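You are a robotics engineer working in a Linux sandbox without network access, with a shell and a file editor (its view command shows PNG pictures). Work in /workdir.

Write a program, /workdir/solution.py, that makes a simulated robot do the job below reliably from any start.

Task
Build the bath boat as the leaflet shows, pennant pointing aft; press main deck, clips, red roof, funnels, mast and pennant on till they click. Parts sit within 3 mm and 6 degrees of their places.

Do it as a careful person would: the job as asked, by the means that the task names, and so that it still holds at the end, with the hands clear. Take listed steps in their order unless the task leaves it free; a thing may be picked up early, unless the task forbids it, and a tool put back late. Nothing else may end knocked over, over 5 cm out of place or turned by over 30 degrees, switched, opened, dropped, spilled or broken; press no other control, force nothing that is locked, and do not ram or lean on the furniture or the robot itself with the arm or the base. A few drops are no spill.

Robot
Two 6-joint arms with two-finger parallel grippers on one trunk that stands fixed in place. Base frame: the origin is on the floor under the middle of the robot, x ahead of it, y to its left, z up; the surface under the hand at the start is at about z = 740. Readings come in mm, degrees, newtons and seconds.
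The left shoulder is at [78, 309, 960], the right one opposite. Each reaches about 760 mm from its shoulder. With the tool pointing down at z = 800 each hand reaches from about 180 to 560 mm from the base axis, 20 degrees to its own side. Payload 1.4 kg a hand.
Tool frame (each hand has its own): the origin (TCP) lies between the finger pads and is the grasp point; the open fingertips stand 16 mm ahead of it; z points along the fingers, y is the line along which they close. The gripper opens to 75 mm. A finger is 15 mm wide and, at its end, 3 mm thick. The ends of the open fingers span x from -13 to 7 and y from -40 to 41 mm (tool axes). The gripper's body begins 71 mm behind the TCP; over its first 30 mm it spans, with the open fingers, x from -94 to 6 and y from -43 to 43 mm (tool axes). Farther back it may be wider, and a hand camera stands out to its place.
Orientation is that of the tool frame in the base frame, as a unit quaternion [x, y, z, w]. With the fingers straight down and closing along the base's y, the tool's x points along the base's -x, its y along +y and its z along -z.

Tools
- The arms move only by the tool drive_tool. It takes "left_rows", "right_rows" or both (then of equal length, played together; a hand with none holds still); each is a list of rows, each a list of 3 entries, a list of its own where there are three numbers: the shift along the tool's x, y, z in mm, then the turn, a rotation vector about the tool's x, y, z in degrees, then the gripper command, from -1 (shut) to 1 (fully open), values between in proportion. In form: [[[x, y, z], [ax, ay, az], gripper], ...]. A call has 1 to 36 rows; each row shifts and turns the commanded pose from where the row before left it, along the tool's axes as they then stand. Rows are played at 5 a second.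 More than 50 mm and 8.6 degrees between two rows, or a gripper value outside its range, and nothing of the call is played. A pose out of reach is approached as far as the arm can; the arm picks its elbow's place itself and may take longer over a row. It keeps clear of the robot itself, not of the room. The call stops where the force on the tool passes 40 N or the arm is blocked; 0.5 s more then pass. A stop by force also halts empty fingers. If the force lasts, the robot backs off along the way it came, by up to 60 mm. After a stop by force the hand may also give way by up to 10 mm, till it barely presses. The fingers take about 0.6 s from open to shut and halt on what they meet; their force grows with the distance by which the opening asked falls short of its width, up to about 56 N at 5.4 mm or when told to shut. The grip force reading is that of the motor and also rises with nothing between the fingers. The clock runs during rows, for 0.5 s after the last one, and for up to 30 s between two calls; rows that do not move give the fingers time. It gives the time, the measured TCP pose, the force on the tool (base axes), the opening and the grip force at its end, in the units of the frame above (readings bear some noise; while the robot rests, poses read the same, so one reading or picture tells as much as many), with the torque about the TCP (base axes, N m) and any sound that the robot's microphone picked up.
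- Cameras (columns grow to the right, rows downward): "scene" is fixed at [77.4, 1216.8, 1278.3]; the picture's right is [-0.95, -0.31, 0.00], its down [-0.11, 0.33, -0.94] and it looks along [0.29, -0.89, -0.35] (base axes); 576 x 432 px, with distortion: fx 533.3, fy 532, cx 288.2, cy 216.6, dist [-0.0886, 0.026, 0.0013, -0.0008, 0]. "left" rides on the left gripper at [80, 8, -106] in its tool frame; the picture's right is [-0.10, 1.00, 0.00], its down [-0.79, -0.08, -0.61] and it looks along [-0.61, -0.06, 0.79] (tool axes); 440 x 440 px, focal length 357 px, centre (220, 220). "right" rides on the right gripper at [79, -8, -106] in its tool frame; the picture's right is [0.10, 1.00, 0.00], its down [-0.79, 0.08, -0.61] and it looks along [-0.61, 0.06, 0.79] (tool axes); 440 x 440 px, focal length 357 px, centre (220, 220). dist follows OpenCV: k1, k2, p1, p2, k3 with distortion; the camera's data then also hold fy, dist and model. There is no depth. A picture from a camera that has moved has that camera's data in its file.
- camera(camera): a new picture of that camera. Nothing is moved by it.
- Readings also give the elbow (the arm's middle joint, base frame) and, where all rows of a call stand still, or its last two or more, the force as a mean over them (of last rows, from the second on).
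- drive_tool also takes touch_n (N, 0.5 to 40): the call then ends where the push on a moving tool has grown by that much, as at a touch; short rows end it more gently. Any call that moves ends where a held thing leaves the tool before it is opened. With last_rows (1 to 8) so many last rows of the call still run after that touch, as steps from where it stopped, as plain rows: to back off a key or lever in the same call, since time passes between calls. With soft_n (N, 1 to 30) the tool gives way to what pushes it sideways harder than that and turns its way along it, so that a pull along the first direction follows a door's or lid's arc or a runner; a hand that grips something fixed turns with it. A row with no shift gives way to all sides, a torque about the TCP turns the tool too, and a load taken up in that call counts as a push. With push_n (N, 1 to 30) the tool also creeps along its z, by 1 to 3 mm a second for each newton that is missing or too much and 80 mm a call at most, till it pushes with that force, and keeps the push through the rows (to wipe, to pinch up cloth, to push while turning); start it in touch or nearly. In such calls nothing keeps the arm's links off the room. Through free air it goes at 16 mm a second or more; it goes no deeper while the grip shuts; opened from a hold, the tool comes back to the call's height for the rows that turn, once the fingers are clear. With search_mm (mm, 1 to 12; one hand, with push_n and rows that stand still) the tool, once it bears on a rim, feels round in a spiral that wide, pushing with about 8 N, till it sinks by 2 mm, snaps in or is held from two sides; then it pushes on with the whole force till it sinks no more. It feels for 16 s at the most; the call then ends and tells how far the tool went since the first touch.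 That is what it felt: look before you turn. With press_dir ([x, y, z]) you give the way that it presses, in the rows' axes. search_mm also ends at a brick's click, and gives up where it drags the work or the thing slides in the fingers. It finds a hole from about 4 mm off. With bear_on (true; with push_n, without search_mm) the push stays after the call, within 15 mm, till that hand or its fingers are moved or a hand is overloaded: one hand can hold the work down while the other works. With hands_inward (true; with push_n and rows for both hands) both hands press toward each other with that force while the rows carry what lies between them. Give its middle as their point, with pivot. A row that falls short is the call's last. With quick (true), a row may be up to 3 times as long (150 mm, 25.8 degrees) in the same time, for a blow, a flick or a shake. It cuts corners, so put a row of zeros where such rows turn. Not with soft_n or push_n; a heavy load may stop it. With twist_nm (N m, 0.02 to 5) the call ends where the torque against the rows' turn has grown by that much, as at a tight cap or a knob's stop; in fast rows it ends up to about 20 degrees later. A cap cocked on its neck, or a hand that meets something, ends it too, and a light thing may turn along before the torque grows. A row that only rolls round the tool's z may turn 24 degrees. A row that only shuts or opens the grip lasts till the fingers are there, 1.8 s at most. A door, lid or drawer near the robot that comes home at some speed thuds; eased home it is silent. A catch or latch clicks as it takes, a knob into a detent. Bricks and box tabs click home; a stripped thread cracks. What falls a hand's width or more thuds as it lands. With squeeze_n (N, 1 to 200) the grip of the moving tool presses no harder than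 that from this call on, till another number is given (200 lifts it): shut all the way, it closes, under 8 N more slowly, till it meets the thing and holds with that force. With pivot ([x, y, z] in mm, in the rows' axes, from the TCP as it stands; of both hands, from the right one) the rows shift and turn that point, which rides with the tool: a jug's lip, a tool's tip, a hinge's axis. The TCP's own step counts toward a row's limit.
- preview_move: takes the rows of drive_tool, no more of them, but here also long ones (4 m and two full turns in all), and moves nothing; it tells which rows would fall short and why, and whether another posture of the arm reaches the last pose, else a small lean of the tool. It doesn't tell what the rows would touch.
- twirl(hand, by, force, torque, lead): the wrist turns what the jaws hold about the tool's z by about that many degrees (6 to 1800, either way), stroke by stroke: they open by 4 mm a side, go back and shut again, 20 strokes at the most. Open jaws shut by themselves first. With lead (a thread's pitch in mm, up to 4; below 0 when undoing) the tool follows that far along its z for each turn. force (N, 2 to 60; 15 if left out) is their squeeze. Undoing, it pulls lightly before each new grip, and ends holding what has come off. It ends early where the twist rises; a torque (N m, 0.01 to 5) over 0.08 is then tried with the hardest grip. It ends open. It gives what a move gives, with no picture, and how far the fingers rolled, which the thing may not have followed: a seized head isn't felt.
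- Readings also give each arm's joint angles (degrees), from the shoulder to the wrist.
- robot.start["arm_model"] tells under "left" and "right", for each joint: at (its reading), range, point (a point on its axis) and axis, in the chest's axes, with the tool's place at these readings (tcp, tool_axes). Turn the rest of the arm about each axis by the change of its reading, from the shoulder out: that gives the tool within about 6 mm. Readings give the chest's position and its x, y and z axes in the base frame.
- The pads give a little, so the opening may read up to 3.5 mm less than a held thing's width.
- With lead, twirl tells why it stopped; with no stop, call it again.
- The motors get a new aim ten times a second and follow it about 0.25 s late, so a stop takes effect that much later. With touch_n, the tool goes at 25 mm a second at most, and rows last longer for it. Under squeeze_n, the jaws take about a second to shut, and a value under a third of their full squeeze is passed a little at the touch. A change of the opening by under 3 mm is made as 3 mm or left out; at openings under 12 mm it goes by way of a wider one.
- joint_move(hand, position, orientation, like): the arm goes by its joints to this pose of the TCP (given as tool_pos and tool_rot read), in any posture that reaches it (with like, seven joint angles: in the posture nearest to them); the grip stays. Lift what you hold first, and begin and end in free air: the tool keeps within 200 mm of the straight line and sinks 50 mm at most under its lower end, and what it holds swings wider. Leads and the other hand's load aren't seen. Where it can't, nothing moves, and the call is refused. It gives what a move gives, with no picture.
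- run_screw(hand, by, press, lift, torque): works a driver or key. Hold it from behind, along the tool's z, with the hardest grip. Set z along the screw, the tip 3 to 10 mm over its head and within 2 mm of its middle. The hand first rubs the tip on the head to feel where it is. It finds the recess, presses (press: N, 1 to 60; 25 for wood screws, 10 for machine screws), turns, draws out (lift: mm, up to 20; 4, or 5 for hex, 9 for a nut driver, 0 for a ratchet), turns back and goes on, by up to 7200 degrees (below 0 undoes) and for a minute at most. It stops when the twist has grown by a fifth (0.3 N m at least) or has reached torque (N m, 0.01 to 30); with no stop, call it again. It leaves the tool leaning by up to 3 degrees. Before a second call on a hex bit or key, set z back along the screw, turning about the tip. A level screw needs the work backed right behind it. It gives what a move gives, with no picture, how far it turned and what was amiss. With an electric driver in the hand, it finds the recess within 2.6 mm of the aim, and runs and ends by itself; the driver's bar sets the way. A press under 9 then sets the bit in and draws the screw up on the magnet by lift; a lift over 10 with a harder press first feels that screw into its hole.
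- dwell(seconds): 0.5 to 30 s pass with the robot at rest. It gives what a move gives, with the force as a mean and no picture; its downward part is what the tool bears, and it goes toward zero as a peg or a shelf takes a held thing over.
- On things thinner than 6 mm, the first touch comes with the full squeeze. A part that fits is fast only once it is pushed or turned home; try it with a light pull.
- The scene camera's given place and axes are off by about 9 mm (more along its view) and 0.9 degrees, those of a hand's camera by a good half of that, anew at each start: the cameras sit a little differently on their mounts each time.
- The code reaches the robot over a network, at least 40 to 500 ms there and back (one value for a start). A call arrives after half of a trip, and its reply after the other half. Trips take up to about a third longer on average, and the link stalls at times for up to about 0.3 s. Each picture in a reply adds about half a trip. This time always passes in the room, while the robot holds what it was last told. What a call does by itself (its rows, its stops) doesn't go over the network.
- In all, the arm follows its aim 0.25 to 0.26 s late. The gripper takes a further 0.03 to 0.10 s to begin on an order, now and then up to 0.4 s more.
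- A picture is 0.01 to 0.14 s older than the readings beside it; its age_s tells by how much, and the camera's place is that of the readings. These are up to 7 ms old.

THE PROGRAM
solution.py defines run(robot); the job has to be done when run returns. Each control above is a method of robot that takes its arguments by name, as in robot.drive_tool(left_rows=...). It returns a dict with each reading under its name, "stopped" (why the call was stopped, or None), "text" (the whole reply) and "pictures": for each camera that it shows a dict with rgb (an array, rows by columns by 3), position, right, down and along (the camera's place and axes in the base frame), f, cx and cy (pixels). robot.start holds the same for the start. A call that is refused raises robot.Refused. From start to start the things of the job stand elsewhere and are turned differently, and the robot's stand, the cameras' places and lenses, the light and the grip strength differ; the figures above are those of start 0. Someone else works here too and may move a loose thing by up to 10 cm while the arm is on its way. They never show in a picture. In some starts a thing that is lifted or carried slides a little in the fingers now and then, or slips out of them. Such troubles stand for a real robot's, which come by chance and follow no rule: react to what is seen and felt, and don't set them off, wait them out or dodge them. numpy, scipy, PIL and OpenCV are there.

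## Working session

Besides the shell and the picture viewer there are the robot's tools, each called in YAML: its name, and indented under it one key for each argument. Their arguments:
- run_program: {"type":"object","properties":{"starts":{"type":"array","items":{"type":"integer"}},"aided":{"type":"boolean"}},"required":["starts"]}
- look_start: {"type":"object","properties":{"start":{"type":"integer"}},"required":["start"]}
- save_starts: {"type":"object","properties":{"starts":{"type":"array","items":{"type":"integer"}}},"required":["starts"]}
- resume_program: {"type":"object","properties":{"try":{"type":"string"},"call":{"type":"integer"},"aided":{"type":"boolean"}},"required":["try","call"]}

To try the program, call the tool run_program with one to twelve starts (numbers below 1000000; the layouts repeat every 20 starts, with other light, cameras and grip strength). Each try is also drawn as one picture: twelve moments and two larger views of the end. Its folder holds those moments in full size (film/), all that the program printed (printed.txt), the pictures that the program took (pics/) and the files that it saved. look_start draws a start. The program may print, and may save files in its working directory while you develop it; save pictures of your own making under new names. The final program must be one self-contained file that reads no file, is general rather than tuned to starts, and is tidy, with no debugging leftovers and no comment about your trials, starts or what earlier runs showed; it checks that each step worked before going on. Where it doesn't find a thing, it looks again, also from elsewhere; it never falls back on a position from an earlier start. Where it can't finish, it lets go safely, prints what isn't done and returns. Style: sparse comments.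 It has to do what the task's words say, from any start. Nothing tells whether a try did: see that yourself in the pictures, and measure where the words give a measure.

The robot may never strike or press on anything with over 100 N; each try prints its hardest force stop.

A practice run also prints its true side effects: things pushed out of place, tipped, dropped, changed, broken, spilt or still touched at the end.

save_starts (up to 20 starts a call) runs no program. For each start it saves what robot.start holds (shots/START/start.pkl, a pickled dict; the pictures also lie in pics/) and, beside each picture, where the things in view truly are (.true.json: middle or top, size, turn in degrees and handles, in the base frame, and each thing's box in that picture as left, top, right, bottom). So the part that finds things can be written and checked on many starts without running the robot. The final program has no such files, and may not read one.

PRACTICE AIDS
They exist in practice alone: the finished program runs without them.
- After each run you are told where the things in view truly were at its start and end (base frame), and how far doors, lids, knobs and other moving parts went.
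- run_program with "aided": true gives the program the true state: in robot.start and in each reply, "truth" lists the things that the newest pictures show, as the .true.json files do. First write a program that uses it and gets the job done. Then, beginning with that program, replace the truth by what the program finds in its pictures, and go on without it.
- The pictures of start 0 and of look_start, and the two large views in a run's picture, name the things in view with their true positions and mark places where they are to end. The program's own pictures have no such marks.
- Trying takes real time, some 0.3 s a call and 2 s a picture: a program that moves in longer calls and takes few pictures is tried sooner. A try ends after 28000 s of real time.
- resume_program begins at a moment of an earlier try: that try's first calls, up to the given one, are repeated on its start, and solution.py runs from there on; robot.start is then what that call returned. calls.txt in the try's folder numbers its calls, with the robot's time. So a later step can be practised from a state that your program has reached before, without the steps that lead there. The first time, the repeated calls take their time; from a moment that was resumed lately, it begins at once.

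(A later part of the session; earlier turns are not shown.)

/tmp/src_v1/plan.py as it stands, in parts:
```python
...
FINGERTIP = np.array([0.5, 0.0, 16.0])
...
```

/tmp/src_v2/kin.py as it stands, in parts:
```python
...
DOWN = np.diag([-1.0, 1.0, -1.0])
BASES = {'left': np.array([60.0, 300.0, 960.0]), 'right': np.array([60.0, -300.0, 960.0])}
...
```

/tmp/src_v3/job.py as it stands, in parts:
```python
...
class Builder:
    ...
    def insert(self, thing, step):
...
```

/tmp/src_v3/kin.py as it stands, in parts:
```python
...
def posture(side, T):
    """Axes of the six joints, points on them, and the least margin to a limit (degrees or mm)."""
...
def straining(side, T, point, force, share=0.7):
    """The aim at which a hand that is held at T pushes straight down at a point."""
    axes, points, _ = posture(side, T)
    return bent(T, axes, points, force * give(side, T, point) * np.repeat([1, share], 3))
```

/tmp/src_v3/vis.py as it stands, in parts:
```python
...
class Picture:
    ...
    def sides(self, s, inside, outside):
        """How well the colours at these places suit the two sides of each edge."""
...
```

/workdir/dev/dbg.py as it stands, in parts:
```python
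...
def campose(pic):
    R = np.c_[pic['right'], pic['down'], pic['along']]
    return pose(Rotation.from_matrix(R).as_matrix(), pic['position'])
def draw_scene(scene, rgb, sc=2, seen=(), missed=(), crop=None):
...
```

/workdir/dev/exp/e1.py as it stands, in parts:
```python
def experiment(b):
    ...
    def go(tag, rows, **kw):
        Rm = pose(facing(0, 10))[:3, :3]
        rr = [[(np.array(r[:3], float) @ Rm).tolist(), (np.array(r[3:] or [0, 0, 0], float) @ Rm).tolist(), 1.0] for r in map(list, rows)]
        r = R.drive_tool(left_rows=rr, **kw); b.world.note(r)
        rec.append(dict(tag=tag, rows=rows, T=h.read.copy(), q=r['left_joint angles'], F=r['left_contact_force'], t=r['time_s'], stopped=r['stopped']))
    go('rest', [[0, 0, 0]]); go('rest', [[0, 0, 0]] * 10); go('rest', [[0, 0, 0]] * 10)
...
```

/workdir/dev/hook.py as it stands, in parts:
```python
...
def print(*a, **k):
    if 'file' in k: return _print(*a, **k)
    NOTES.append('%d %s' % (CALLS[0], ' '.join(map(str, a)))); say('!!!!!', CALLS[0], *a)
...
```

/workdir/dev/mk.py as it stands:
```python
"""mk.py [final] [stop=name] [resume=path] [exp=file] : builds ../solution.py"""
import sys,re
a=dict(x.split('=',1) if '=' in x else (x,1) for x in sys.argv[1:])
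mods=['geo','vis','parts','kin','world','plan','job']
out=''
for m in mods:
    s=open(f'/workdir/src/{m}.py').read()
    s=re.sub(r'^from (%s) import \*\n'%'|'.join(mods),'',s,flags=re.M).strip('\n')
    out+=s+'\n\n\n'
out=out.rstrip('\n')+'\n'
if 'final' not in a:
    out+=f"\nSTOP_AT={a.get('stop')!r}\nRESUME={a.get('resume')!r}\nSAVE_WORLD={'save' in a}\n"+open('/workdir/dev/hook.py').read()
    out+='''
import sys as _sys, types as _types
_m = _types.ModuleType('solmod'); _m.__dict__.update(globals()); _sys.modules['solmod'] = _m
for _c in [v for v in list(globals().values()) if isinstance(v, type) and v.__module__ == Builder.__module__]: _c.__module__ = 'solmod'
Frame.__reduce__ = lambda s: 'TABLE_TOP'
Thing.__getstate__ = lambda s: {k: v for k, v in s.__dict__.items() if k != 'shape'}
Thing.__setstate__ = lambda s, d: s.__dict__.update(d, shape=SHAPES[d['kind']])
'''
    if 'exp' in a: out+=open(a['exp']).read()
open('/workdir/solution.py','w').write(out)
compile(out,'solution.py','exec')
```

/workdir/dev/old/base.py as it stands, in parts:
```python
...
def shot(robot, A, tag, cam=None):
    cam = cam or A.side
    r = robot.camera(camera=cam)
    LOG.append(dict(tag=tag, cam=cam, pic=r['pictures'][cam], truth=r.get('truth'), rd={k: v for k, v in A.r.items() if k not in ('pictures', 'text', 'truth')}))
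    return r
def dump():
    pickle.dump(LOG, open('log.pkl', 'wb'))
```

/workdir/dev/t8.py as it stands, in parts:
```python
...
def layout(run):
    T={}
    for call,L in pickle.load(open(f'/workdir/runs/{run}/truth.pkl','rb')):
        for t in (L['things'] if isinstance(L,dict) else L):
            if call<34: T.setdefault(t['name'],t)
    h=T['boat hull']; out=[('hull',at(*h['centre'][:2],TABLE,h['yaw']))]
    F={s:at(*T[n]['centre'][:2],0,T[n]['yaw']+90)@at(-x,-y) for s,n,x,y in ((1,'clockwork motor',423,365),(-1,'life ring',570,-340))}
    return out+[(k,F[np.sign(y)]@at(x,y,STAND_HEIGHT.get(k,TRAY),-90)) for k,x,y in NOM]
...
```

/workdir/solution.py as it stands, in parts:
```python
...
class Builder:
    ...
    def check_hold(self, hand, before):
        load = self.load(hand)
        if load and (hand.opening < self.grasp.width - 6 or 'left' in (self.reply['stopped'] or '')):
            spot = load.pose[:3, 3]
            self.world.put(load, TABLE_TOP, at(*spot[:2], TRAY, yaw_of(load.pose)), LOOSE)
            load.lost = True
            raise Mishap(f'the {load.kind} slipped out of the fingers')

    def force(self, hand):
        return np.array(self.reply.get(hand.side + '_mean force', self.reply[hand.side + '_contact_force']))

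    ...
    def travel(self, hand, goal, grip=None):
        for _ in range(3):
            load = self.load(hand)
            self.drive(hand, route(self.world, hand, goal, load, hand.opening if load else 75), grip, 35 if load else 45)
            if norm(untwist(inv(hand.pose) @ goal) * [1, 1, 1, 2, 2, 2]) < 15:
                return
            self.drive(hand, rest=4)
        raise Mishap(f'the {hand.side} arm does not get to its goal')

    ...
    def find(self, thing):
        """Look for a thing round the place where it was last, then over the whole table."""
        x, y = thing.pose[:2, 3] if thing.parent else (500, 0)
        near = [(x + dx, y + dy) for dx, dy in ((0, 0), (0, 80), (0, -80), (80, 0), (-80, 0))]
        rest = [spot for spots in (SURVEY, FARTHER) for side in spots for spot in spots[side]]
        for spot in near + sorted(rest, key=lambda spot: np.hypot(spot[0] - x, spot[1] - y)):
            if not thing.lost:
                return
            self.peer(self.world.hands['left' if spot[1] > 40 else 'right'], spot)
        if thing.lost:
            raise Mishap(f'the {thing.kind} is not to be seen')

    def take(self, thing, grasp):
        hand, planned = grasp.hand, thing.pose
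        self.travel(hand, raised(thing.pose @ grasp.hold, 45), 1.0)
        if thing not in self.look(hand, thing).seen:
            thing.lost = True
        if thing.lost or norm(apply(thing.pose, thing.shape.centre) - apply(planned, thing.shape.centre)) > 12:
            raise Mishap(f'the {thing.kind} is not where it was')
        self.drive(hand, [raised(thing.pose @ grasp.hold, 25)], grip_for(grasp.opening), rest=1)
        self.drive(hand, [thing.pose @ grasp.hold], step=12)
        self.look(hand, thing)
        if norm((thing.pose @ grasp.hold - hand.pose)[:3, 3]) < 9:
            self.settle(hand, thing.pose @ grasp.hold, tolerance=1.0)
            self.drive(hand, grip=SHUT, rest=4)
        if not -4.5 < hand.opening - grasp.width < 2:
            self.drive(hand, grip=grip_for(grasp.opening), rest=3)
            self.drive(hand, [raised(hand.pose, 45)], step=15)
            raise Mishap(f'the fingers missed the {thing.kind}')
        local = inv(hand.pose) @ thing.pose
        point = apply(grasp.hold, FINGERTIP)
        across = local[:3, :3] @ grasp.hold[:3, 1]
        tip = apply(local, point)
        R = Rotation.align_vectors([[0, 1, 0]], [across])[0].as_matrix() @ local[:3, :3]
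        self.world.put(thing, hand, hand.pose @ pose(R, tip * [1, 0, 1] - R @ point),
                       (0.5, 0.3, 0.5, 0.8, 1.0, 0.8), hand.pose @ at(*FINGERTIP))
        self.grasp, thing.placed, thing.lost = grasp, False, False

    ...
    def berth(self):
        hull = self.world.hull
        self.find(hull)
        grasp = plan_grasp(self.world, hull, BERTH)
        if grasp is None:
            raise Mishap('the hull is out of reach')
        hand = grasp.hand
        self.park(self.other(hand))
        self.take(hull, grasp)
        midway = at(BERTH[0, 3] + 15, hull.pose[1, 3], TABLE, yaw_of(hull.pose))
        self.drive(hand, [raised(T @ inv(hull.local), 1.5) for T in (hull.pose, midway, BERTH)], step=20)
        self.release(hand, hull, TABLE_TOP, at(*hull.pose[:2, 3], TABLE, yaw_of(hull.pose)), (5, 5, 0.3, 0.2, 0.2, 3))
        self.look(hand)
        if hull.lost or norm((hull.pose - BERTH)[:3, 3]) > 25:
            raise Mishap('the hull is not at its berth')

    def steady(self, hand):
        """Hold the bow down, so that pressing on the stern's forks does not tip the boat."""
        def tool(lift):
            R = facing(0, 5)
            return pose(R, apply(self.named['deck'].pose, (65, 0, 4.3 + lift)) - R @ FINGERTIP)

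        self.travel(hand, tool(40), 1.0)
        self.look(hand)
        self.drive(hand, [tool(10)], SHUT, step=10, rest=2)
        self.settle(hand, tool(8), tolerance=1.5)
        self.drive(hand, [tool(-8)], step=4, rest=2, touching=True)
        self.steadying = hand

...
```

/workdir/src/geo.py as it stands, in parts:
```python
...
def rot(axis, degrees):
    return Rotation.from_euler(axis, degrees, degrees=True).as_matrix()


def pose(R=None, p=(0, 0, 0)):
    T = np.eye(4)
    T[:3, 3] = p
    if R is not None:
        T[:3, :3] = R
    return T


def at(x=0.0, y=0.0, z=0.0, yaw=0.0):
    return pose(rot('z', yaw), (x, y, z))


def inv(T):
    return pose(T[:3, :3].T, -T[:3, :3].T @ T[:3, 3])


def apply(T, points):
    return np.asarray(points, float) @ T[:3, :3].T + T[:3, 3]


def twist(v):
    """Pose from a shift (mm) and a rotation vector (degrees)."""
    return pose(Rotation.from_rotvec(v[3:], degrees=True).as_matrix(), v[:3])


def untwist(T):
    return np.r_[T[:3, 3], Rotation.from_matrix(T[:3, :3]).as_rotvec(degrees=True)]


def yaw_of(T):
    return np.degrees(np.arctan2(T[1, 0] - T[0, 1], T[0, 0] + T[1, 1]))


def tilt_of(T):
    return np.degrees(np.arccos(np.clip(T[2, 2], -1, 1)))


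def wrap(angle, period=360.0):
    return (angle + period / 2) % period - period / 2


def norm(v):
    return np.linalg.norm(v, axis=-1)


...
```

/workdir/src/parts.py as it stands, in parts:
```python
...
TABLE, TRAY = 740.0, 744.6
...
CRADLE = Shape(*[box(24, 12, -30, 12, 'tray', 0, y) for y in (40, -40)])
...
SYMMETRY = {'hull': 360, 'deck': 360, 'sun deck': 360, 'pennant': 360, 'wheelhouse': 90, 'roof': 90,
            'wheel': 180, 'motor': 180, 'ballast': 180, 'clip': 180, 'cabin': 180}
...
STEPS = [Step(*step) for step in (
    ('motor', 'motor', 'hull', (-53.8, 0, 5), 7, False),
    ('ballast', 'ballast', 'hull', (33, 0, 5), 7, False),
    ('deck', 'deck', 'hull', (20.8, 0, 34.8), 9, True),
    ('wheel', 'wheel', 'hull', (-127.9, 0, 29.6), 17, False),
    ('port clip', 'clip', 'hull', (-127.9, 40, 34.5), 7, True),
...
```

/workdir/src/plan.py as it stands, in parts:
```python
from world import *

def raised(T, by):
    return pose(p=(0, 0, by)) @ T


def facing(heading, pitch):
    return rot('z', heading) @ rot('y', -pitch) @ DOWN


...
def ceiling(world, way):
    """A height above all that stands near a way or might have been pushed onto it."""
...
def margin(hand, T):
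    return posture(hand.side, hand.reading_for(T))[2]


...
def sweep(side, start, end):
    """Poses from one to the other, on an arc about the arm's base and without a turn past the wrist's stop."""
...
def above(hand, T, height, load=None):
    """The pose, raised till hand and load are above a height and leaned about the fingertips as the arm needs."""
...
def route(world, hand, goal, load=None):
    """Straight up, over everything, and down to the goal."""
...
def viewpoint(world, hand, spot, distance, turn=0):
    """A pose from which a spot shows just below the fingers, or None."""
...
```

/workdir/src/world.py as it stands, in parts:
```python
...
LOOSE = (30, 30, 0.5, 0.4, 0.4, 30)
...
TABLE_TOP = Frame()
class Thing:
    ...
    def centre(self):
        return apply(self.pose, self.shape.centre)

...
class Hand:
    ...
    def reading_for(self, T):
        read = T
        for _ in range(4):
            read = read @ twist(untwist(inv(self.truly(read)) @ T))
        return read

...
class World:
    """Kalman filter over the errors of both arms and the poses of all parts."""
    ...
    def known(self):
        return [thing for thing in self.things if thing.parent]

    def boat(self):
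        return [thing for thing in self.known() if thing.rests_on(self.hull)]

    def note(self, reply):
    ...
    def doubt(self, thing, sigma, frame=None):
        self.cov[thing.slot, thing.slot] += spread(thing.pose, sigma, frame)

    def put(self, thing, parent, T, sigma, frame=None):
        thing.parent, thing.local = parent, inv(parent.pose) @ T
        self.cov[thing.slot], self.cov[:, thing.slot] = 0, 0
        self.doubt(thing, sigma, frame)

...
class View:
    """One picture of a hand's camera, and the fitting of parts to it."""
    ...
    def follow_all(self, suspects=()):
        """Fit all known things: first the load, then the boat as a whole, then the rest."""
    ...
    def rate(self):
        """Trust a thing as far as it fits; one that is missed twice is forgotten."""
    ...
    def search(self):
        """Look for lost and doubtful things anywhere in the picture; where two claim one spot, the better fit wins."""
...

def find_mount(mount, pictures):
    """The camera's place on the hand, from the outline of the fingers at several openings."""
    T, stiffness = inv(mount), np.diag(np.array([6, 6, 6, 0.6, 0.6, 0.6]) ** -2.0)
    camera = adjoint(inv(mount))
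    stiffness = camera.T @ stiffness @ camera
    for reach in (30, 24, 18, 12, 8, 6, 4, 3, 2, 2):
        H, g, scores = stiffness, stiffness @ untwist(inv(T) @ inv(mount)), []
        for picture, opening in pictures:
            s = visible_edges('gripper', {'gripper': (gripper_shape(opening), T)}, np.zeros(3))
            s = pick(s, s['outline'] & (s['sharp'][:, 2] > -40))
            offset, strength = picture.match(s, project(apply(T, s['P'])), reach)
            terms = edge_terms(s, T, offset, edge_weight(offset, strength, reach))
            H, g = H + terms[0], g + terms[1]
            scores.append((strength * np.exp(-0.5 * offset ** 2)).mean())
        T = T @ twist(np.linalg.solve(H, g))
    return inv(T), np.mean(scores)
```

```bash
cd /workdir; export OMP_NUM_THREADS=1 OPENBLAS_NUM_THREADS=1; python3 dev/berth.py 362,42,-90 v;  python3 dev/berth.py 362,42,-90,18,18 362,42,-90,18,-18 362,42,-90,-18,18 362,42,-90,-18,-18; python3 - <<'EOF'
import sys; sys.path.insert(0,'/workdir/src'); sys.path.insert(0,'/workdir/dev')
from t8 import *
for run in sorted(os.path.basename(d) for a in ('015','016') for d in glob.glob(f'/workdir/runs/{a}*')):
    L=dict(layout(run)); print(run[4:],*['%s %s %d'%(k,L[k][:2,3].round(),yaw_of(L[k])) for k in ('hull','motor','green sailor')])
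EOF
```

```text
[362.0, 42.0, -90.0, 0, 0] total 95.4 motor:4 balla:4 deck:5 wheel:1 pclip:6 sclip:5 cabin:7 sun d:5 life :5 wheel:6 roof:8 orang:3 green:5 blue :5 mast:3 pfunn:6 sfunn:5 penna:4 pcrow:4 scrow:4
   motor             cost 3.7 l pitch 5 yaw 0 spin 0 gap 2.3 margin 53 give [-2. -2.  0.]
   ballast           cost 3.9 l pitch 5 yaw 0 spin 0 gap 2.4 margin 45 give [-2. -2.  0.]
   deck              cost 5.4 l pitch 25 yaw 0 spin 0 gap 6.1 margin 26 give [9. 0. 2.]
   wheel             cost 1.5 l pitch 10 yaw 0 spin 0 gap 15.9 margin 53 give [ 0. -1.  0.]
   port clip         cost 5.8 l pitch 10 yaw 0 spin 0 gap 1.3 margin 41 give [-0. -1.  0.]
   starboard clip    cost 5.1 l pitch 10 yaw 0 spin 0 gap 1.6 margin 31 give [ 0. -1.  0.]
   cabin             cost 6.8 l pitch 5 yaw -90 spin 0 gap 2.2 margin 16 give [-6.  5.  0.]
   sun deck          cost 4.9 r pitch 35 yaw 0 spin 0 gap 4.0 margin 35 give [10. -5. -2.]
   life ring         cost 5.4 r pitch 15 yaw 30 spin 0 gap 0.6 margin 40 give [ 3. -0.  0.]
   wheelhouse        cost 5.8 r pitch 30 yaw 0 spin 0 gap 1.7 margin 38 give [ 7. -5.  0.]
   roof              cost 8.0 r pitch 30 yaw 0 spin 0 gap 1.2 margin 38 give [ 7. -5.  0.]
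   orange sailor     cost 3.4 r pitch 0 yaw -30 spin 0 gap 4.1 margin 40 give [-2.  5.  0.]
   green sailor      cost 5.3 r pitch 20 yaw 60 spin 0 gap 1.3 margin 40 give [6. 0. 0.]
   blue sailor       cost 4.6 r pitch 10 yaw 75 spin 0 gap 2.4 margin 28 give [ 0. -0. -0.]
   mast              cost 2.5 r pitch 15 yaw 0 spin 0 gap 7.2 margin 42 give [ 2. -0.  0.]
   port funnel       cost 6.0 r pitch 30 yaw 75 spin 0 gap 4.5 margin 43 give [9. 4. 0.]
   starboard funnel  cost 4.6 r pitch 20 yaw 60 spin 0 gap 7.3 margin 38 give [6. 1. 0.]
   pennant           cost 4.3 r pitch 10 yaw 75 spin 0 gap 2.3 margin 39 give [ 0. -1. -0.]
   port crown        cost 4.3 r pitch 10 yaw 60 spin 0 gap 2.2 margin 35 give [ 0. -0. -0.]
   starboard crown   cost 4.1 r pitch 10 yaw 45 spin 0 gap 2.2 margin 42 give [ 0.  0. -0.]
[362.0, 42.0, -90.0, 18.0, 18.0] total 101.9 motor:4 balla:4 deck:6 wheel:2 pclip:6 sclip:5 cabin:7 sun d:5 life :6 wheel:6 roof:9 orang:3 green:5 blue :5 mast:3 pfunn:7 sfunn:5 penna:4 pcrow:4 scrow:4
[362.0, 42.0, -90.0, 18.0, -18.0] total 99.9 motor:4 balla:4 deck:6 wheel:2 pclip:6 sclip:5 cabin:6 sun d:5 life :6 wheel:6 roof:9 orang:3 green:5 blue :5 mast:3 pfunn:7 sfunn:5 penna:4 pcrow:4 scrow:4
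[362.0, 42.0, -90.0, -18.0, 18.0] total 92.1 motor:4 balla:4 deck:5 wheel:1 pclip:6 sclip:5 cabin:7 sun d:4 life :5 wheel:6 roof:7 orang:3 green:5 blue :5 mast:2 pfunn:5 sfunn:4 penna:4 pcrow:4 scrow:4
[362.0, 42.0, -90.0, -18.0, -18.0] total 89.3 motor:4 balla:4 deck:4 wheel:1 pclip:6 sclip:5 cabin:6 sun d:4 life :5 wheel:6 roof:7 orang:3 green:5 blue :5 mast:2 pfunn:4 sfunn:4 penna:4 pcrow:4 scrow:4
start24 hull [525.  50.] -91 motor [423. 365.] -89 green sailor [ 423. -160.] -89
start25 hull [515.  51.] -92 motor [423. 365.] -89 green sailor [ 423. -160.] -89
start26 hull [512.  48.] -91 motor [429. 361.] -88 green sailor [ 435. -165.] -88
start27 hull [527.  59.] -89 motor [427. 361.] -90 green sailor [ 419. -164.] -90
start28 hull [532.  67.] -85 motor [423. 365.] -89 green sailor [ 423. -160.] -89
start29 hull [555.  66.] -87 motor [423. 365.] -89 green sailor [ 423. -160.] -89
start30 hull [547.  62.] -82 motor [423. 365.] -89 green sailor [ 423. -160.] -89
start31 hull [512.  54.] -98 motor [407. 361.] -89 green sailor [ 411. -163.] -89
start32 hull [555.  63.] -97 motor [416. 364.] -88 green sailor [ 425. -162.] -88
start33 hull [531.  55.] -91 motor [418. 364.] -88 green sailor [ 433. -160.] -88
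start34 hull [517.  65.] -89 motor [423. 365.] -89 green sailor [ 423. -160.] -89
start35 hull [526.  52.] -92 motor [422. 362.] -89 green sailor [ 423. -163.] -89
start0 hull [522.  53.] -91 motor [423. 365.] -89 green sailor [ 423. -160.] -89
start1 hull [532.  59.] -88 motor [423. 365.] -89 green sailor [ 423. -160.] -89
start2 hull [567.  56.] -96 motor [423. 365.] -89 green sailor [ 423. -160.] -89
start3 hull [534.  57.] -89 motor [423. 365.] -89 green sailor [ 423. -160.] -89
start4 hull [525.  50.] -91 motor [423. 365.] -89 green sailor [ 423. -160.] -89
start5 hull [515.  51.] -92 motor [423. 365.] -89 green sailor [ 423. -160.] -89
start6 hull [512.  48.] -91 motor [429. 361.] -88 green sailor [ 435. -165.] -88
start7 hull [527.  59.] -89 motor [427. 361.] -90 green sailor [ 419. -164.] -90
```

```bash
cd /workdir; cat > src/job.py <<'EOF'
from plan import *

OPEN, SHUT = 1.0, -1.0
BERTH = at(355, 45, TABLE, -90)
SURVEY = {'right': [(450, -330), (600, -330), (600, -190), (450, -190)],
          'left': [(450, 430), (600, 420), (600, 290), (450, 290), (520, 80)]}
FARTHER = [(380, -80), (560, -60), (680, -250), (520, -450), (330, -420), (300, -230),
           (620, 120), (680, 350), (540, 540), (340, 500), (310, 300), (380, 120)]


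class Mishap(Exception):
    pass


def grip_for(opening):
    return float(np.clip(opening / 37.5 - 1, SHUT, OPEN))


def gap_between(A, B):
    """Distance of two poses, with a degree counted as two millimetres."""
    return norm(untwist(inv(A) @ B) * [1, 1, 1, 2, 2, 2])


class Arms:
    """Moving the hands and looking with them."""

    def __init__(self, robot):
        self.robot, self.reply, self.world = robot, robot.start, World()
        self.world.note(robot.start)
        self.hands = list(self.world.hands.values())
        self.grips = {hand: OPEN for hand in self.hands}
        self.aims, self.clicked, self.steadying, self.grasp = {}, False, None, None

    def load(self, hand):
        return next((thing for thing in self.world.things if thing.parent is hand), None)

    def other(self, hand):
        return self.hands[hand is self.hands[0]]

    def call(self, control, **arguments):
        try:
            self.reply = getattr(self.robot, control)(**arguments)
        except self.robot.Refused as refusal:
            raise Mishap(f'refused: {refusal}')
        self.world.note(self.reply)
        self.clicked |= 'snap' in self.reply.get('heard', '')

    def play(self, hand, aims, grip=None, step=40, rest=0, touching=False):
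        """Move through aims in straight lines, then stand still for some rows.

        In free air a move starts from the reading; after a touch it starts from where the arm was aimed."""
        grip = self.grips[hand] = self.grips[hand] if grip is None else grip
        rows, here = [], self.aims.pop(hand, hand.read)
        for aim in aims:
            move = untwist(inv(here) @ aim)
            n = int(max(norm(move[:3]) / step, norm(move[3:]) / 8)) + 1
            shift = move[:3] / n
            for _ in range(n):
                rows.append([shift.tolist(), (move[3:] / n).tolist(), grip])
                shift = shift @ twist(move / n)[:3, :3]
            here = aim
        rows += [[[0, 0, 0], [0, 0, 0], grip]] * max(rest, not rows)
        for k in range(0, len(rows), 36):
            self.call('drive_tool', **{hand.side + '_rows': rows[k:k + 36]})
            if self.load(hand) and hand.opening < 0.45 * self.grasp.reading - 0.5:
                self.lose(self.load(hand), 'slipped out of the fingers')
            if self.reply['stopped']:
                return False
        if touching:
            self.aims[hand] = here
        return True

    def drive(self, hand, path=(), *arguments, **options):
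        return self.play(hand, [hand.reading_for(T) for T in path], *arguments, **options)

    def lose(self, thing, why):
        self.world.put(thing, TABLE_TOP, at(*thing.pose[:2, 3], TRAY, yaw_of(thing.pose)), LOOSE)
        thing.trust, thing.placed = 0.0, False
        raise Mishap(f'the {thing.kind} {why}')

    def push(self, hand):
        return self.reply.get(hand.side + '_mean force', self.reply[hand.side + '_contact_force'])[2]

    def settle(self, hand, target, point=FINGERTIP, tolerance=0.6):
        for _ in range(5):
            miss = apply(target, point) - apply(hand.pose, point)
            if norm(untwist(inv(hand.pose) @ target)[3:]) > 1.0:
                self.drive(hand, [target])
            elif norm(miss * [1, 1, 0.4]) > tolerance:
                self.drive(hand, [pose(p=0.7 * miss) @ hand.pose])
            else:
                break
        if gap_between(hand.pose, target) > 8:
            raise Mishap(f'the {hand.side} hand is held up')

    def unsteady(self):
        hand, self.steadying = self.steadying, None
        if hand:
            self.drive(hand, [raised(hand.pose, 45)], step=12)

    def travel(self, hand, goal):
        if hand is self.steadying:
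            self.unsteady()
        load = self.load(hand)
        for _ in range(3):
            path = route(self.world, hand, goal, load)
            if not load and self.grips[hand] < OPEN and path[0][2, 3] > hand.pose[2, 3] + 20:
                self.drive(hand, path[:2])
                path = route(self.world, hand, goal)
            self.drive(hand, path, None if load else OPEN, 35 if load else 45)
            if gap_between(hand.pose, goal) < 15:
                return
            self.drive(hand, rest=4)
        raise Mishap(f'the {hand.side} arm does not get to its goal')

    def hover(self, hand, T):
        """Go to where the hand is above a pose, and above all that stands round it."""
        self.travel(hand, above(hand, raised(T, 35), ceiling(self.world, [T]), self.load(hand)))

    def park(self, hand):
        spot = np.array([300, 1.25 * BASES[hand.side][1], 930])
        if norm(hand.pose[:3, 3] - spot) > 25:
            self.travel(hand, pose(facing(0, 5), spot))

    def picture(self, hand):
        self.call('camera', camera=hand.side)
        return self.reply['pictures'][hand.side]

    def look(self, hand, suspects=()):
        """Update the world from a picture; one that lacks expected things is taken again."""
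        for _ in range(2):
            view = View(self.world, hand, self.picture(hand)['rgb'])
            view.follow_all(suspects)
            if not any(thing.trust and thing.parent is TABLE_TOP for thing in view.missed):
                break
        view.rate()
        view.search()
        return view

    def calibrate(self, hand):
        self.drive(hand, sweep(hand.side, hand.pose, pose(facing(0, -10), (300, BASES[hand.side][1], 900))))
        shots = []
        for grip in (SHUT, 0.0, OPEN):
            self.drive(hand, grip=grip, rest=1)
            shots.append((self.picture(hand), hand.opening))
        given = shots[-1][0]
        axes = Rotation.from_matrix(np.c_[given['right'], given['down'], given['along']]).as_matrix()
        hand.mount, score = find_mount(inv(hand.read) @ pose(axes, given['position']),
                                       [(Picture(shot['rgb']), opening) for shot, opening in shots])
        return score

    def peer(self, hand, spot, distance=270, turn=0, suspects=()):
        """Look at a spot, if the hand is free and can: the things seen."""
        T = None if self.load(hand) else viewpoint(self.world, hand, np.r_[spot, TRAY][:3], distance, turn)
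        if T is None:
            return {}
        self.park(self.other(hand))
        self.travel(hand, T)
        return self.look(hand, suspects).seen

    def nearest(self, spot):
        return min(self.hands, key=lambda hand: (bool(self.load(hand)), norm(BASES[hand.side][:2] - spot[:2])))

    def find(self, thing):
        """Look for a lost thing round the place where it was last, then over the whole table."""
        x, y = thing.centre[:2] if thing.parent else (500, 0)
        near = [(x + dx, y + dy) for dx, dy in ((0, 0), (0, 80), (0, -80), (80, 0), (-80, 0))]
        rest = sorted(SURVEY['left'] + SURVEY['right'] + FARTHER, key=lambda spot: np.hypot(spot[0] - x, spot[1] - y))
        for spot in near + rest:
            if not thing.trust:
                self.peer(self.nearest(spot), spot)
        if not thing.trust:
            raise Mishap(f'the {thing.kind} is not to be seen')

    def watch(self, hand, thing):
        """Look, and make sure that a thing is still where it was."""
        before = thing.pose
        view = self.look(hand, [thing] * (thing is not self.world.hull))
        if thing not in view.seen and thing.parent is TABLE_TOP:
            thing.trust = 0.0
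        if thing not in view.seen or gap_between(before, thing.pose) > 18:
            raise Mishap(f'the {thing.kind} is not where it was')
        return view


class Builder(Arms):
    """The steps of the job."""

    def __init__(self, robot):
        super().__init__(robot)
        self.named, self.failed = {'hull': self.world.hull}, []

    def place_for(self, step):
        return self.named[step.base].pose @ at(*step.place)

    def grip(self, thing, grasp):
        hand = grasp.hand

        def tool(lift):
            return raised(thing.pose @ grasp.hold, lift)

        self.park(self.other(hand))
        self.hover(hand, tool(0))
        self.watch(hand, thing)
        if hand.pose[2, 3] > tool(65)[2, 3]:
            self.drive(hand, [tool(45)], grip_for(grasp.opening), step=25)
            self.watch(hand, thing)
        self.drive(hand, [tool(25)], grip_for(grasp.opening), step=20, rest=1)
        self.drive(hand, [tool(0)], step=12)
        self.look(hand, [thing] * (thing is not self.world.hull))
        if thing.trust and gap_between(hand.pose, tool(0)) < 14:
            self.settle(hand, tool(0), tolerance=1.0)
            self.drive(hand, grip=SHUT, rest=4)
        if not -4.5 < hand.opening - grasp.width < 2:
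            self.let_go(hand, grasp)
            raise Mishap(f'the fingers missed the {thing.kind}')
        grasp.reading = hand.opening

    def let_go(self, hand, grasp):
        self.drive(hand, grip=grip_for(grasp.opening), rest=3, touching=True)
        self.drive(hand, [raised(hand.pose, 45)], step=15)

    def choose(self, thing, goal, spins=(0,), pressing=False):
        free = [hand for hand in self.hands if not self.load(hand)]
        grasp = plan_grasp(self.world, free, thing, goal, spins, pressing, self.failed)
        if grasp is None:
            self.peer(self.nearest(thing.centre), thing.centre, 210, 20 * (-1) ** len(self.failed), [thing])
            raise Mishap(f'there is no way to grip the {thing.kind}')
        self.failed.append(grasp)
        return grasp

    def berth(self):
        """Draw the hull to where both hands can work on it, unless it is there."""
        world, hull = self.world, self.world.hull
        self.find(hull)
        off = untwist(inv(BERTH) @ hull.pose)
        if norm(off[:2] / [45, 28]) < 1 and abs(off[5]) < 10:
            return
        self.unsteady()
        grasp = self.choose(hull, BERTH)
        hand = grasp.hand
        self.grip(hull, grasp)
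        held = inv(hull.pose) @ hand.pose
        self.drive(hand, [raised(T @ held, 1) for T in (hull.pose, BERTH)], step=15, rest=1)
        T = hand.pose @ inv(held)
        world.put(hull, TABLE_TOP, at(*T[:2, 3], TABLE, yaw_of(T)), (5, 5, 0.3, 0.2, 0.2, 3))
        self.let_go(hand, grasp)
        self.hover(hand, hand.pose @ pose(p=(0, 0, 45)))
        self.watch(hand, hull)
        if gap_between(BERTH, hull.pose) > 25:
            raise Mishap('the hull is not at its berth')

    def steady(self, hand):
        """Hold the bow down, so that pressing on the stern's forks does not tip the boat."""
        def tool(lift):
            R = facing(0, 5)
            return pose(R, apply(self.named['deck'].pose, (65, 0, 4.3 + lift)) - R @ FINGERTIP)

        self.hover(hand, tool(0))
        self.watch(hand, self.world.hull)
        self.drive(hand, [tool(10)], SHUT, step=10, rest=2)
        self.steadying = hand
        self.settle(hand, tool(8), tolerance=1.5)
        self.drive(hand, [tool(-8)], step=4, rest=2, touching=True)

    def fetch(self, thing, step):
        world = self.world
        self.find(thing)
        if thing.kind == 'wheel':
            thing.local = max((thing.local @ pose(rot('y', a)) for a in range(0, 360, 60)), key=lambda T: T[2, 2])
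        spins = (0,) if step.kind in SYMMETRY or 'sailor' in step.kind else (0, 30, -30, 60, -60)
        grasp = self.choose(thing, self.place_for(step), spins, step.clicks)
        hand = grasp.hand
        self.grip(thing, grasp)
        if thing.parent is TABLE_TOP:
            thing.home = thing.pose
        if thing.kind == 'wheel':
            world.stands = apply(at(*thing.home[:3, 3], yaw_of(thing.home)), CRADLE.skin)
        local, point = inv(hand.pose) @ thing.pose, apply(grasp.hold, FINGERTIP)
        R = Rotation.align_vectors([[0, 1, 0]], [local[:3, :3] @ grasp.hold[:3, 1]])[0].as_matrix() @ local[:3, :3]
        world.put(thing, hand, hand.pose @ pose(R, apply(local, point) * [1, 0, 1] - R @ point),
                  (0.5, 0.3, 0.5, 0.8, 1.0, 0.8), hand.pose @ at(*FINGERTIP))
        self.grasp, thing.placed = grasp, False
        self.drive(hand, [raised(hand.pose, 30)], step=12)
        self.look(hand)

    def put_back(self, thing):
        hand, T = thing.parent, thing.home @ inv(thing.local)
        self.park(self.other(hand))
        self.hover(hand, T)
        self.look(hand)
        self.drive(hand, [raised(T, 20)], step=20)
        self.settle(hand, raised(T, 15), thing.local[:3, 3])
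        self.drive(hand, [raised(T, -1.5)], step=4, rest=1, touching=True)
        self.world.put(thing, TABLE_TOP, thing.home, (2, 2, 0.5, 0.5, 0.5, 3))
        self.let_go(hand, self.grasp)

    def insert(self, thing, step):
        world, hand, spin = self.world, thing.parent, at(yaw=self.grasp.spin)

        def tool(lift):
            return raised(self.place_for(step) @ spin, lift) @ inv(thing.local)

        def height():
            return thing.pose[2, 3] - self.place_for(step)[2, 3]

        def check():
            if thing not in self.watch(hand, world.hull).seen or margin(hand, tool(0)) < 2:
                self.put_back(thing)
                raise Mishap(f'the {step.name} is not held as it should be')

        if step.kind != 'clip':
            self.park(self.other(hand))
        elif not self.steadying:
            self.steady(self.other(hand))
        self.hover(hand, tool(step.depth))
        check()
        if height() > step.depth + 40:
            self.drive(hand, [tool(step.depth + 20)], step=20)
            check()
        self.drive(hand, [tool(step.depth + 4)], step=10)
        self.clicked = False
        for k in range(8):
            check()
            shift = pose(p=0.55 * np.sqrt(max(k - 1, 0)) * rot('z', 137.5 * k)[0])
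            self.settle(hand, shift @ tool(step.depth + 2.2), thing.local[:3, 3], 0.5)
            seated, idle = raised(hand.pose, -height()), self.push(hand)
            self.drive(hand, [raised(seated, max(step.depth - 6, -3))], step=3, rest=2, touching=True)
            if self.clicked or height() + 0.15 * (self.push(hand) - idle) < step.depth - 2.5:
                self.drive(hand, [raised(seated, -3)], step=4, rest=2, touching=True)
                self.look(hand)
                if self.clicked or height() < min(step.depth - 2, 4.5 if step.clicks else 2.5):
                    break
            self.drive(hand, [shift @ tool(step.depth + 3)], step=5)
        else:
            self.put_back(thing)
            raise Mishap(f'the {step.name} does not go in')
        if step.clicks:
            self.press(hand, seated, self.place_for(step)[:3, 3])
        self.drive(hand, [raised(seated, -0.5)], step=5, rest=1, touching=True)
        world.put(thing, self.named[step.base], self.place_for(step) @ spin, (0.7, 0.7, 1, 0.7, 0.7, 1))
        thing.placed = True
        world.doubt(world.hull, (1.5, 1.5, 0, 0, 0, 1))
        self.let_go(hand, self.grasp)
        self.hover(hand, seated)

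    def press(self, hand, seated, point):
        """Push harder and harder till it clicks, aiming so that the soft wrist still pushes straight down."""
        read = hand.reading_for(seated)
        point = apply(read @ inv(seated), point)
        for force in range(10, 50, 4):
            if self.clicked or self.push(hand) > 35:
                break
            aims = [straining(hand.side, read, point, force, share) for share in (0.7, 0.35, 0)]
            aim = next((T for T in aims if posture(hand.side, T)[2] > 1), aims[-1])
            if not self.play(hand, [aim], step=4, rest=2, touching=True):
                break

    def sits(self, thing, step):
        place = self.place_for(step)
        T = inv(place) @ thing.pose
        turn = wrap(yaw_of(T), SYMMETRY.get(step.kind, 1))
        tilt = np.degrees(abs(T[2, 1])) if step.kind == 'wheel' else tilt_of(T)
        return norm(apply(T, thing.shape.centre) - thing.shape.centre) < 2.8 and np.hypot(turn, tilt) < 5

    def inspect(self, thing, step, hand):
        """Whether a part sits at its place; where the first picture leaves doubt, it is seen from other sides."""
        sightings = thing in self.look(hand, [thing]).seen
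        for looker, turn in (hand, 0), (self.other(hand), 0), (hand, 35), (self.other(hand), -35):
            if sightings > 2 or sightings and self.sits(thing, step):
                break
            sightings += thing in self.peer(looker, thing.centre, 200, turn, [thing])
        if not sightings:
            self.lose(thing, 'is not on the boat')
        return self.sits(thing, step)

    def fit_part(self, step):
        self.berth()
        spare = [thing for thing in self.world.things if thing.kind == step.kind and thing not in self.named.values()]
        thing = max(spare, key=lambda thing: (isinstance(thing.parent, (Hand, Thing)), thing.trust))
        if not isinstance(thing.parent, Hand):
            self.fetch(thing, step)
        hand = thing.parent
        self.insert(thing, step)
        if not (self.inspect(thing, step, hand) or self.clicked) or step.clicks and not self.clicked:
            raise Mishap(f'the {step.name} does not sit right')
        self.named[step.name] = thing

    def persist(self, action, *arguments):
        self.failed = []
        for _ in range(7):
            try:
                action(*arguments)
                return True
            except (Mishap, np.linalg.LinAlgError) as mishap:
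                print('Trouble:', mishap)
                self.unsteady()
        return False

    def survey(self):
        for side, spots in SURVEY.items():
            for spot in spots:
                self.peer(self.world.hands[side], spot)

    def clear_hands(self):
        for hand in self.hands:
            if self.load(hand):
                self.put_back(self.load(hand))
            self.park(hand)

    def assemble(self):
        for step in STEPS:
            if step.name not in self.named and not self.persist(self.fit_part, step):
                break
        self.persist(self.clear_hands)
        undone = [step.name for step in STEPS if step.name not in self.named]
        print('Not fitted: ' + ', '.join(undone) if undone else 'The boat is built.')

    def build(self):
        for hand in self.hands:
            self.persist(self.calibrate, hand)
        self.persist(self.survey)
        self.assemble()


def run(robot):
    Builder(robot).build()
EOF
cat > dev/hook.py <<'EOF'

# ---- debug hooks (dev only)
import pickle, time as _time, traceback, os, sys, zlib
np.set_printoptions(precision=1, suppress=True, linewidth=200, sign=' ')
LOG = []; PUSH = []; NOTES = []
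CALLS = [0]
_out = open('debug.txt', 'w')
def say(*a):
    print(*a, file=_out); _out.flush()
_print = print
def print(*a, **k):
    if 'file' in k: return _print(*a, **k)
    NOTES.append('%d %s' % (CALLS[0], ' '.join(map(str, a)))); say('!!!!!', CALLS[0], *a)
def _rel(b, hand):
    t = b.load(hand)
    st = getattr(b, 'dbg_step', None)
    if t and st and t.kind == st[1] and st[2] in b.named:
        T = inv(b.named[st[2]].pose @ at(*st[3])) @ t.pose
        if norm(T[:3, 3]) < 60:
            return 'rel %s' % np.r_[T[:3, 3], Rotation.from_matrix(T[:3, :3]).as_euler('zyx', degrees=True)[::-1]]
    return ''
TRUTH = []
class _Robot:
    def __init__(s, r): s.r = r; s.start = r.start; s.Refused = r.Refused
    def __getattr__(s, k):
        f = getattr(s.r, k)
        def g(**kw):
            CALLS[0] += 1
            r = f(**kw)
            if r.get('truth') and k == 'camera': TRUTH.append((CALLS[0], r['truth']))
            if k == 'camera' and r.get('heard'): say(CALLS[0], 'heard at picture', r['heard'])
            if r.get('heard') and 'snap' not in r['heard']: NOTES.append('%d heard %s' % (CALLS[0], r['heard'][:60]))
            return r
        return g
_play, _look, _pic = Arms.play, Arms.look, Arms.picture
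def play(self, hand, aims, grip=None, *a, **kw):
    p0 = hand.pose
    try:
        return _play(self, hand, aims, grip, *a, **kw)
    finally:
        r = self.reply; s = hand.side
        if hand in self.aims: PUSH.append((s, self.aims[hand], hand.read, r.get(s + '_mean force', r[s + '_contact_force']), r[s + '_wrist_torque'], CALLS[0]))
        say('%4d  %s d%s e%s F%s o%.1f %s %s %s %s' % (CALLS[0], s[0], (hand.pose[:3, 3] - p0[:3, 3]), (hand.read[:3, 3] - aims[-1][:3, 3]) if aims else '', np.array(r.get(s + '_mean force', r[s + '_contact_force'])).round().astype(int), r[s + '_opening'],
          'T' if kw.get('touching') else '', _rel(self, hand), 'stopped:' + r['stopped'][:150] if r['stopped'] else '', {k: v for k, v in r.items() if not k.startswith(('left', 'right', 'chest', 'text', 'time_s', 'stopped', 'pictures', 'truth')) or 'reach' in k} or ''))
        if r['stopped']: NOTES.append('%d stop %s' % (CALLS[0], r['stopped'][:70]))
_log = open('log.pkl', 'wb')
def flush():
    if LOG and LOG[-1]: pickle.dump(LOG[-1], _log); _log.flush(); LOG[-1] = None
def picture(self, hand):
    p = _pic(self, hand); flush()
    LOG.append(dict(call=CALLS[0], side=hand.side, rgb=cv2.imencode('.png', p['rgb'])[1], before=zlib.compress(pickle.dumps(self.world), 1)))
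    return p
def look(self, hand, suspects=()):
    t0 = _time.process_time(); load = self.load(hand); l0 = load.local if load else None; w = self.world; n0 = len(LOG)
    lost = {t for t in w.things if not t.trust}; old = {t: t.pose for t in w.known()}
    v = _look(self, hand, suspects)
    LOG[-1].update(things={t.key: (t.kind, t.pose) for t in w.known()}, C=hand.pose @ hand.mount, mount=hand.mount, opening=hand.opening, seen={t.key: f.score for t, f in v.seen.items()}, missed=[t.key for t in v.missed],
                   step=getattr(self, 'dbg_step', None) and tuple(self.dbg_step), read=hand.read, held=[t.key for t in w.things if t.parent is hand], warmth=np.median(hand.warmth), suspects=[t.key for t in suspects])
    slip = untwist(inv(at(*FINGERTIP)) @ load.local @ inv(l0) @ at(*FINGERTIP)) if load and load.parent is hand else None
    moved = ['%s%s' % (t.key, (t.pose - old[t])[:3, 3]) for t in v.seen if t in old and t.parent is TABLE_TOP and norm((t.pose - old[t])[:3, 3]) > 8]
    found = [t.key for t in lost if t.trust]; st = getattr(self, 'dbg_step', None)
    own = ['own%s' % untwist(inv(at(*st[3])) @ t.local) for t in suspects if t.placed and st]
    say('%4d LOOK#%d%s %s %s MISS%s %s %s %s %s %s %.1fs' % (CALLS[0], len(LOG) - 1, '+' * (len(LOG) - n0 - 1), hand.side[0], ' '.join('%s:%d' % (t.key.split()[0][:5], f.score * 100) for t, f in v.seen.items()), [t.key for t in v.missed],
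        'slip%s' % slip if slip is not None and norm(slip) > 0.8 else '', _rel(self, hand), 'FOUND%s' % found if found else '', 'MOVED%s' % moved if moved else '', ' '.join(own), _time.process_time() - t0))
    if slip is not None and norm(slip) > 3: NOTES.append('%d slip %s %s' % (CALLS[0], load.kind, slip))
    if moved and CALLS[0] > 45: NOTES.append('%d moved %s' % (CALLS[0], moved))
    return v
Arms.play, Arms.look, Arms.picture = play, look, picture
_fit = Builder.fit_part
def fit_part(self, step, *a, **kw):
    if step[0] == STOP_AT: raise KeyboardInterrupt
    self.dbg_step = step
    pickle.dump({k: v for k, v in self.__dict__.items() if k not in ('robot', 'reply')}, open('ck_%d.pkl' % CALLS[0], 'wb'))
    say('=====', step[0], 'call', CALLS[0], 't', self.reply['time_s'])
    r = _fit(self, step, *a, **kw)
    if step[0] in self.named:
        e = untwist(inv(at(*step[3])) @ self.named[step[0]].local)
        say('   PLACED', step[0], e, 'click', self.clicked, 'hull', self.world.hull.pose[:3, 3], round(yaw_of(self.world.hull.pose), 1))
        if norm(e[:3]) > 2.4: NOTES.append('%d off %s %s' % (CALLS[0], step[0], e))
    return r
Builder.fit_part = fit_part
_plan = plan_grasp
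def plan_grasp(world, hands, thing, *a, **kw):
    t0 = _time.process_time(); g = _plan(world, hands, thing, *a, **kw)
    if g: say('   grasp', thing.key, g.hand.side, 'yaw', round(yaw_of((thing.pose @ g.hold)[:3, :3] @ DOWN)), 'pitch', round(180 - tilt_of(g.hold)), 'spin', g.spin, 'at', apply(g.hold, FINGERTIP), 'gap %.1f cost %.1f' % (g.gap, g.cost), 'thing', thing.pose[:3, 3], round(yaw_of(thing.pose), 1), 'tilt %.0f' % tilt_of(thing.pose), '%.1fs' % (_time.process_time() - t0))
    else: say('   grasp NONE', thing.key, thing.pose[:3, 3])
    return g
def run(robot):
    b = Builder(_Robot(robot)); t0 = _time.time()
    try:
        if RESUME:
            b.__dict__.update(pickle.load(open(RESUME, 'rb'))); CALLS[0] = int(RESUME.split('_')[-1][:-4])
            b.world.note(robot.start)
            experiment(b) if 'experiment' in globals() else b.assemble()
        else:
            b.build()
    except KeyboardInterrupt:
        pass
    except Exception:
        print(traceback.format_exc()[-700:])
    flush(); pickle.dump(PUSH, open('push.pkl', 'wb')); pickle.dump(TRUTH, open('truth.pkl', 'wb'))
    _print('\n'.join(n[:140] if 'File' not in n else n for n in NOTES[:16])); _print('named', len(b.named), 'calls', CALLS[0], 'looks', len(LOG), 'real %.0f' % (_time.time() - t0), 'cpu %.0f' % _time.process_time())
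EOF
sed -i 's/^sys.modules\[.solmod.\]=_w/import job as _w\nsys.modules["solmod"]=_w/' dev/dbg.py; sed -i 's/^from world import \*/from job import */' dev/dbg.py; python3 dev/mk.py && python3 -c "
import sys; sys.path.insert(0,'src'); import job"
```

```text
(no output)
```

```bash
cd /workdir; python3 - <<'EOF'
p='src/job.py'; s=open(p).read()
s=s.replace("self.hover(hand, hand.pose @ pose(p=(0, 0, 45)))","self.hover(hand, hull.pose @ held)")
s=s.replace("""        if step.kind != 'clip':
            self.park(self.other(hand))
        elif not self.steadying:
            self.steady(self.other(hand))
""","""        if step.kind == 'clip':
            self.steady(self.other(hand))
        else:
            self.park(self.other(hand))
""")
open(p,'w').write(s)
EOF
python3 dev/mk.py
```

```text
(no output)
```

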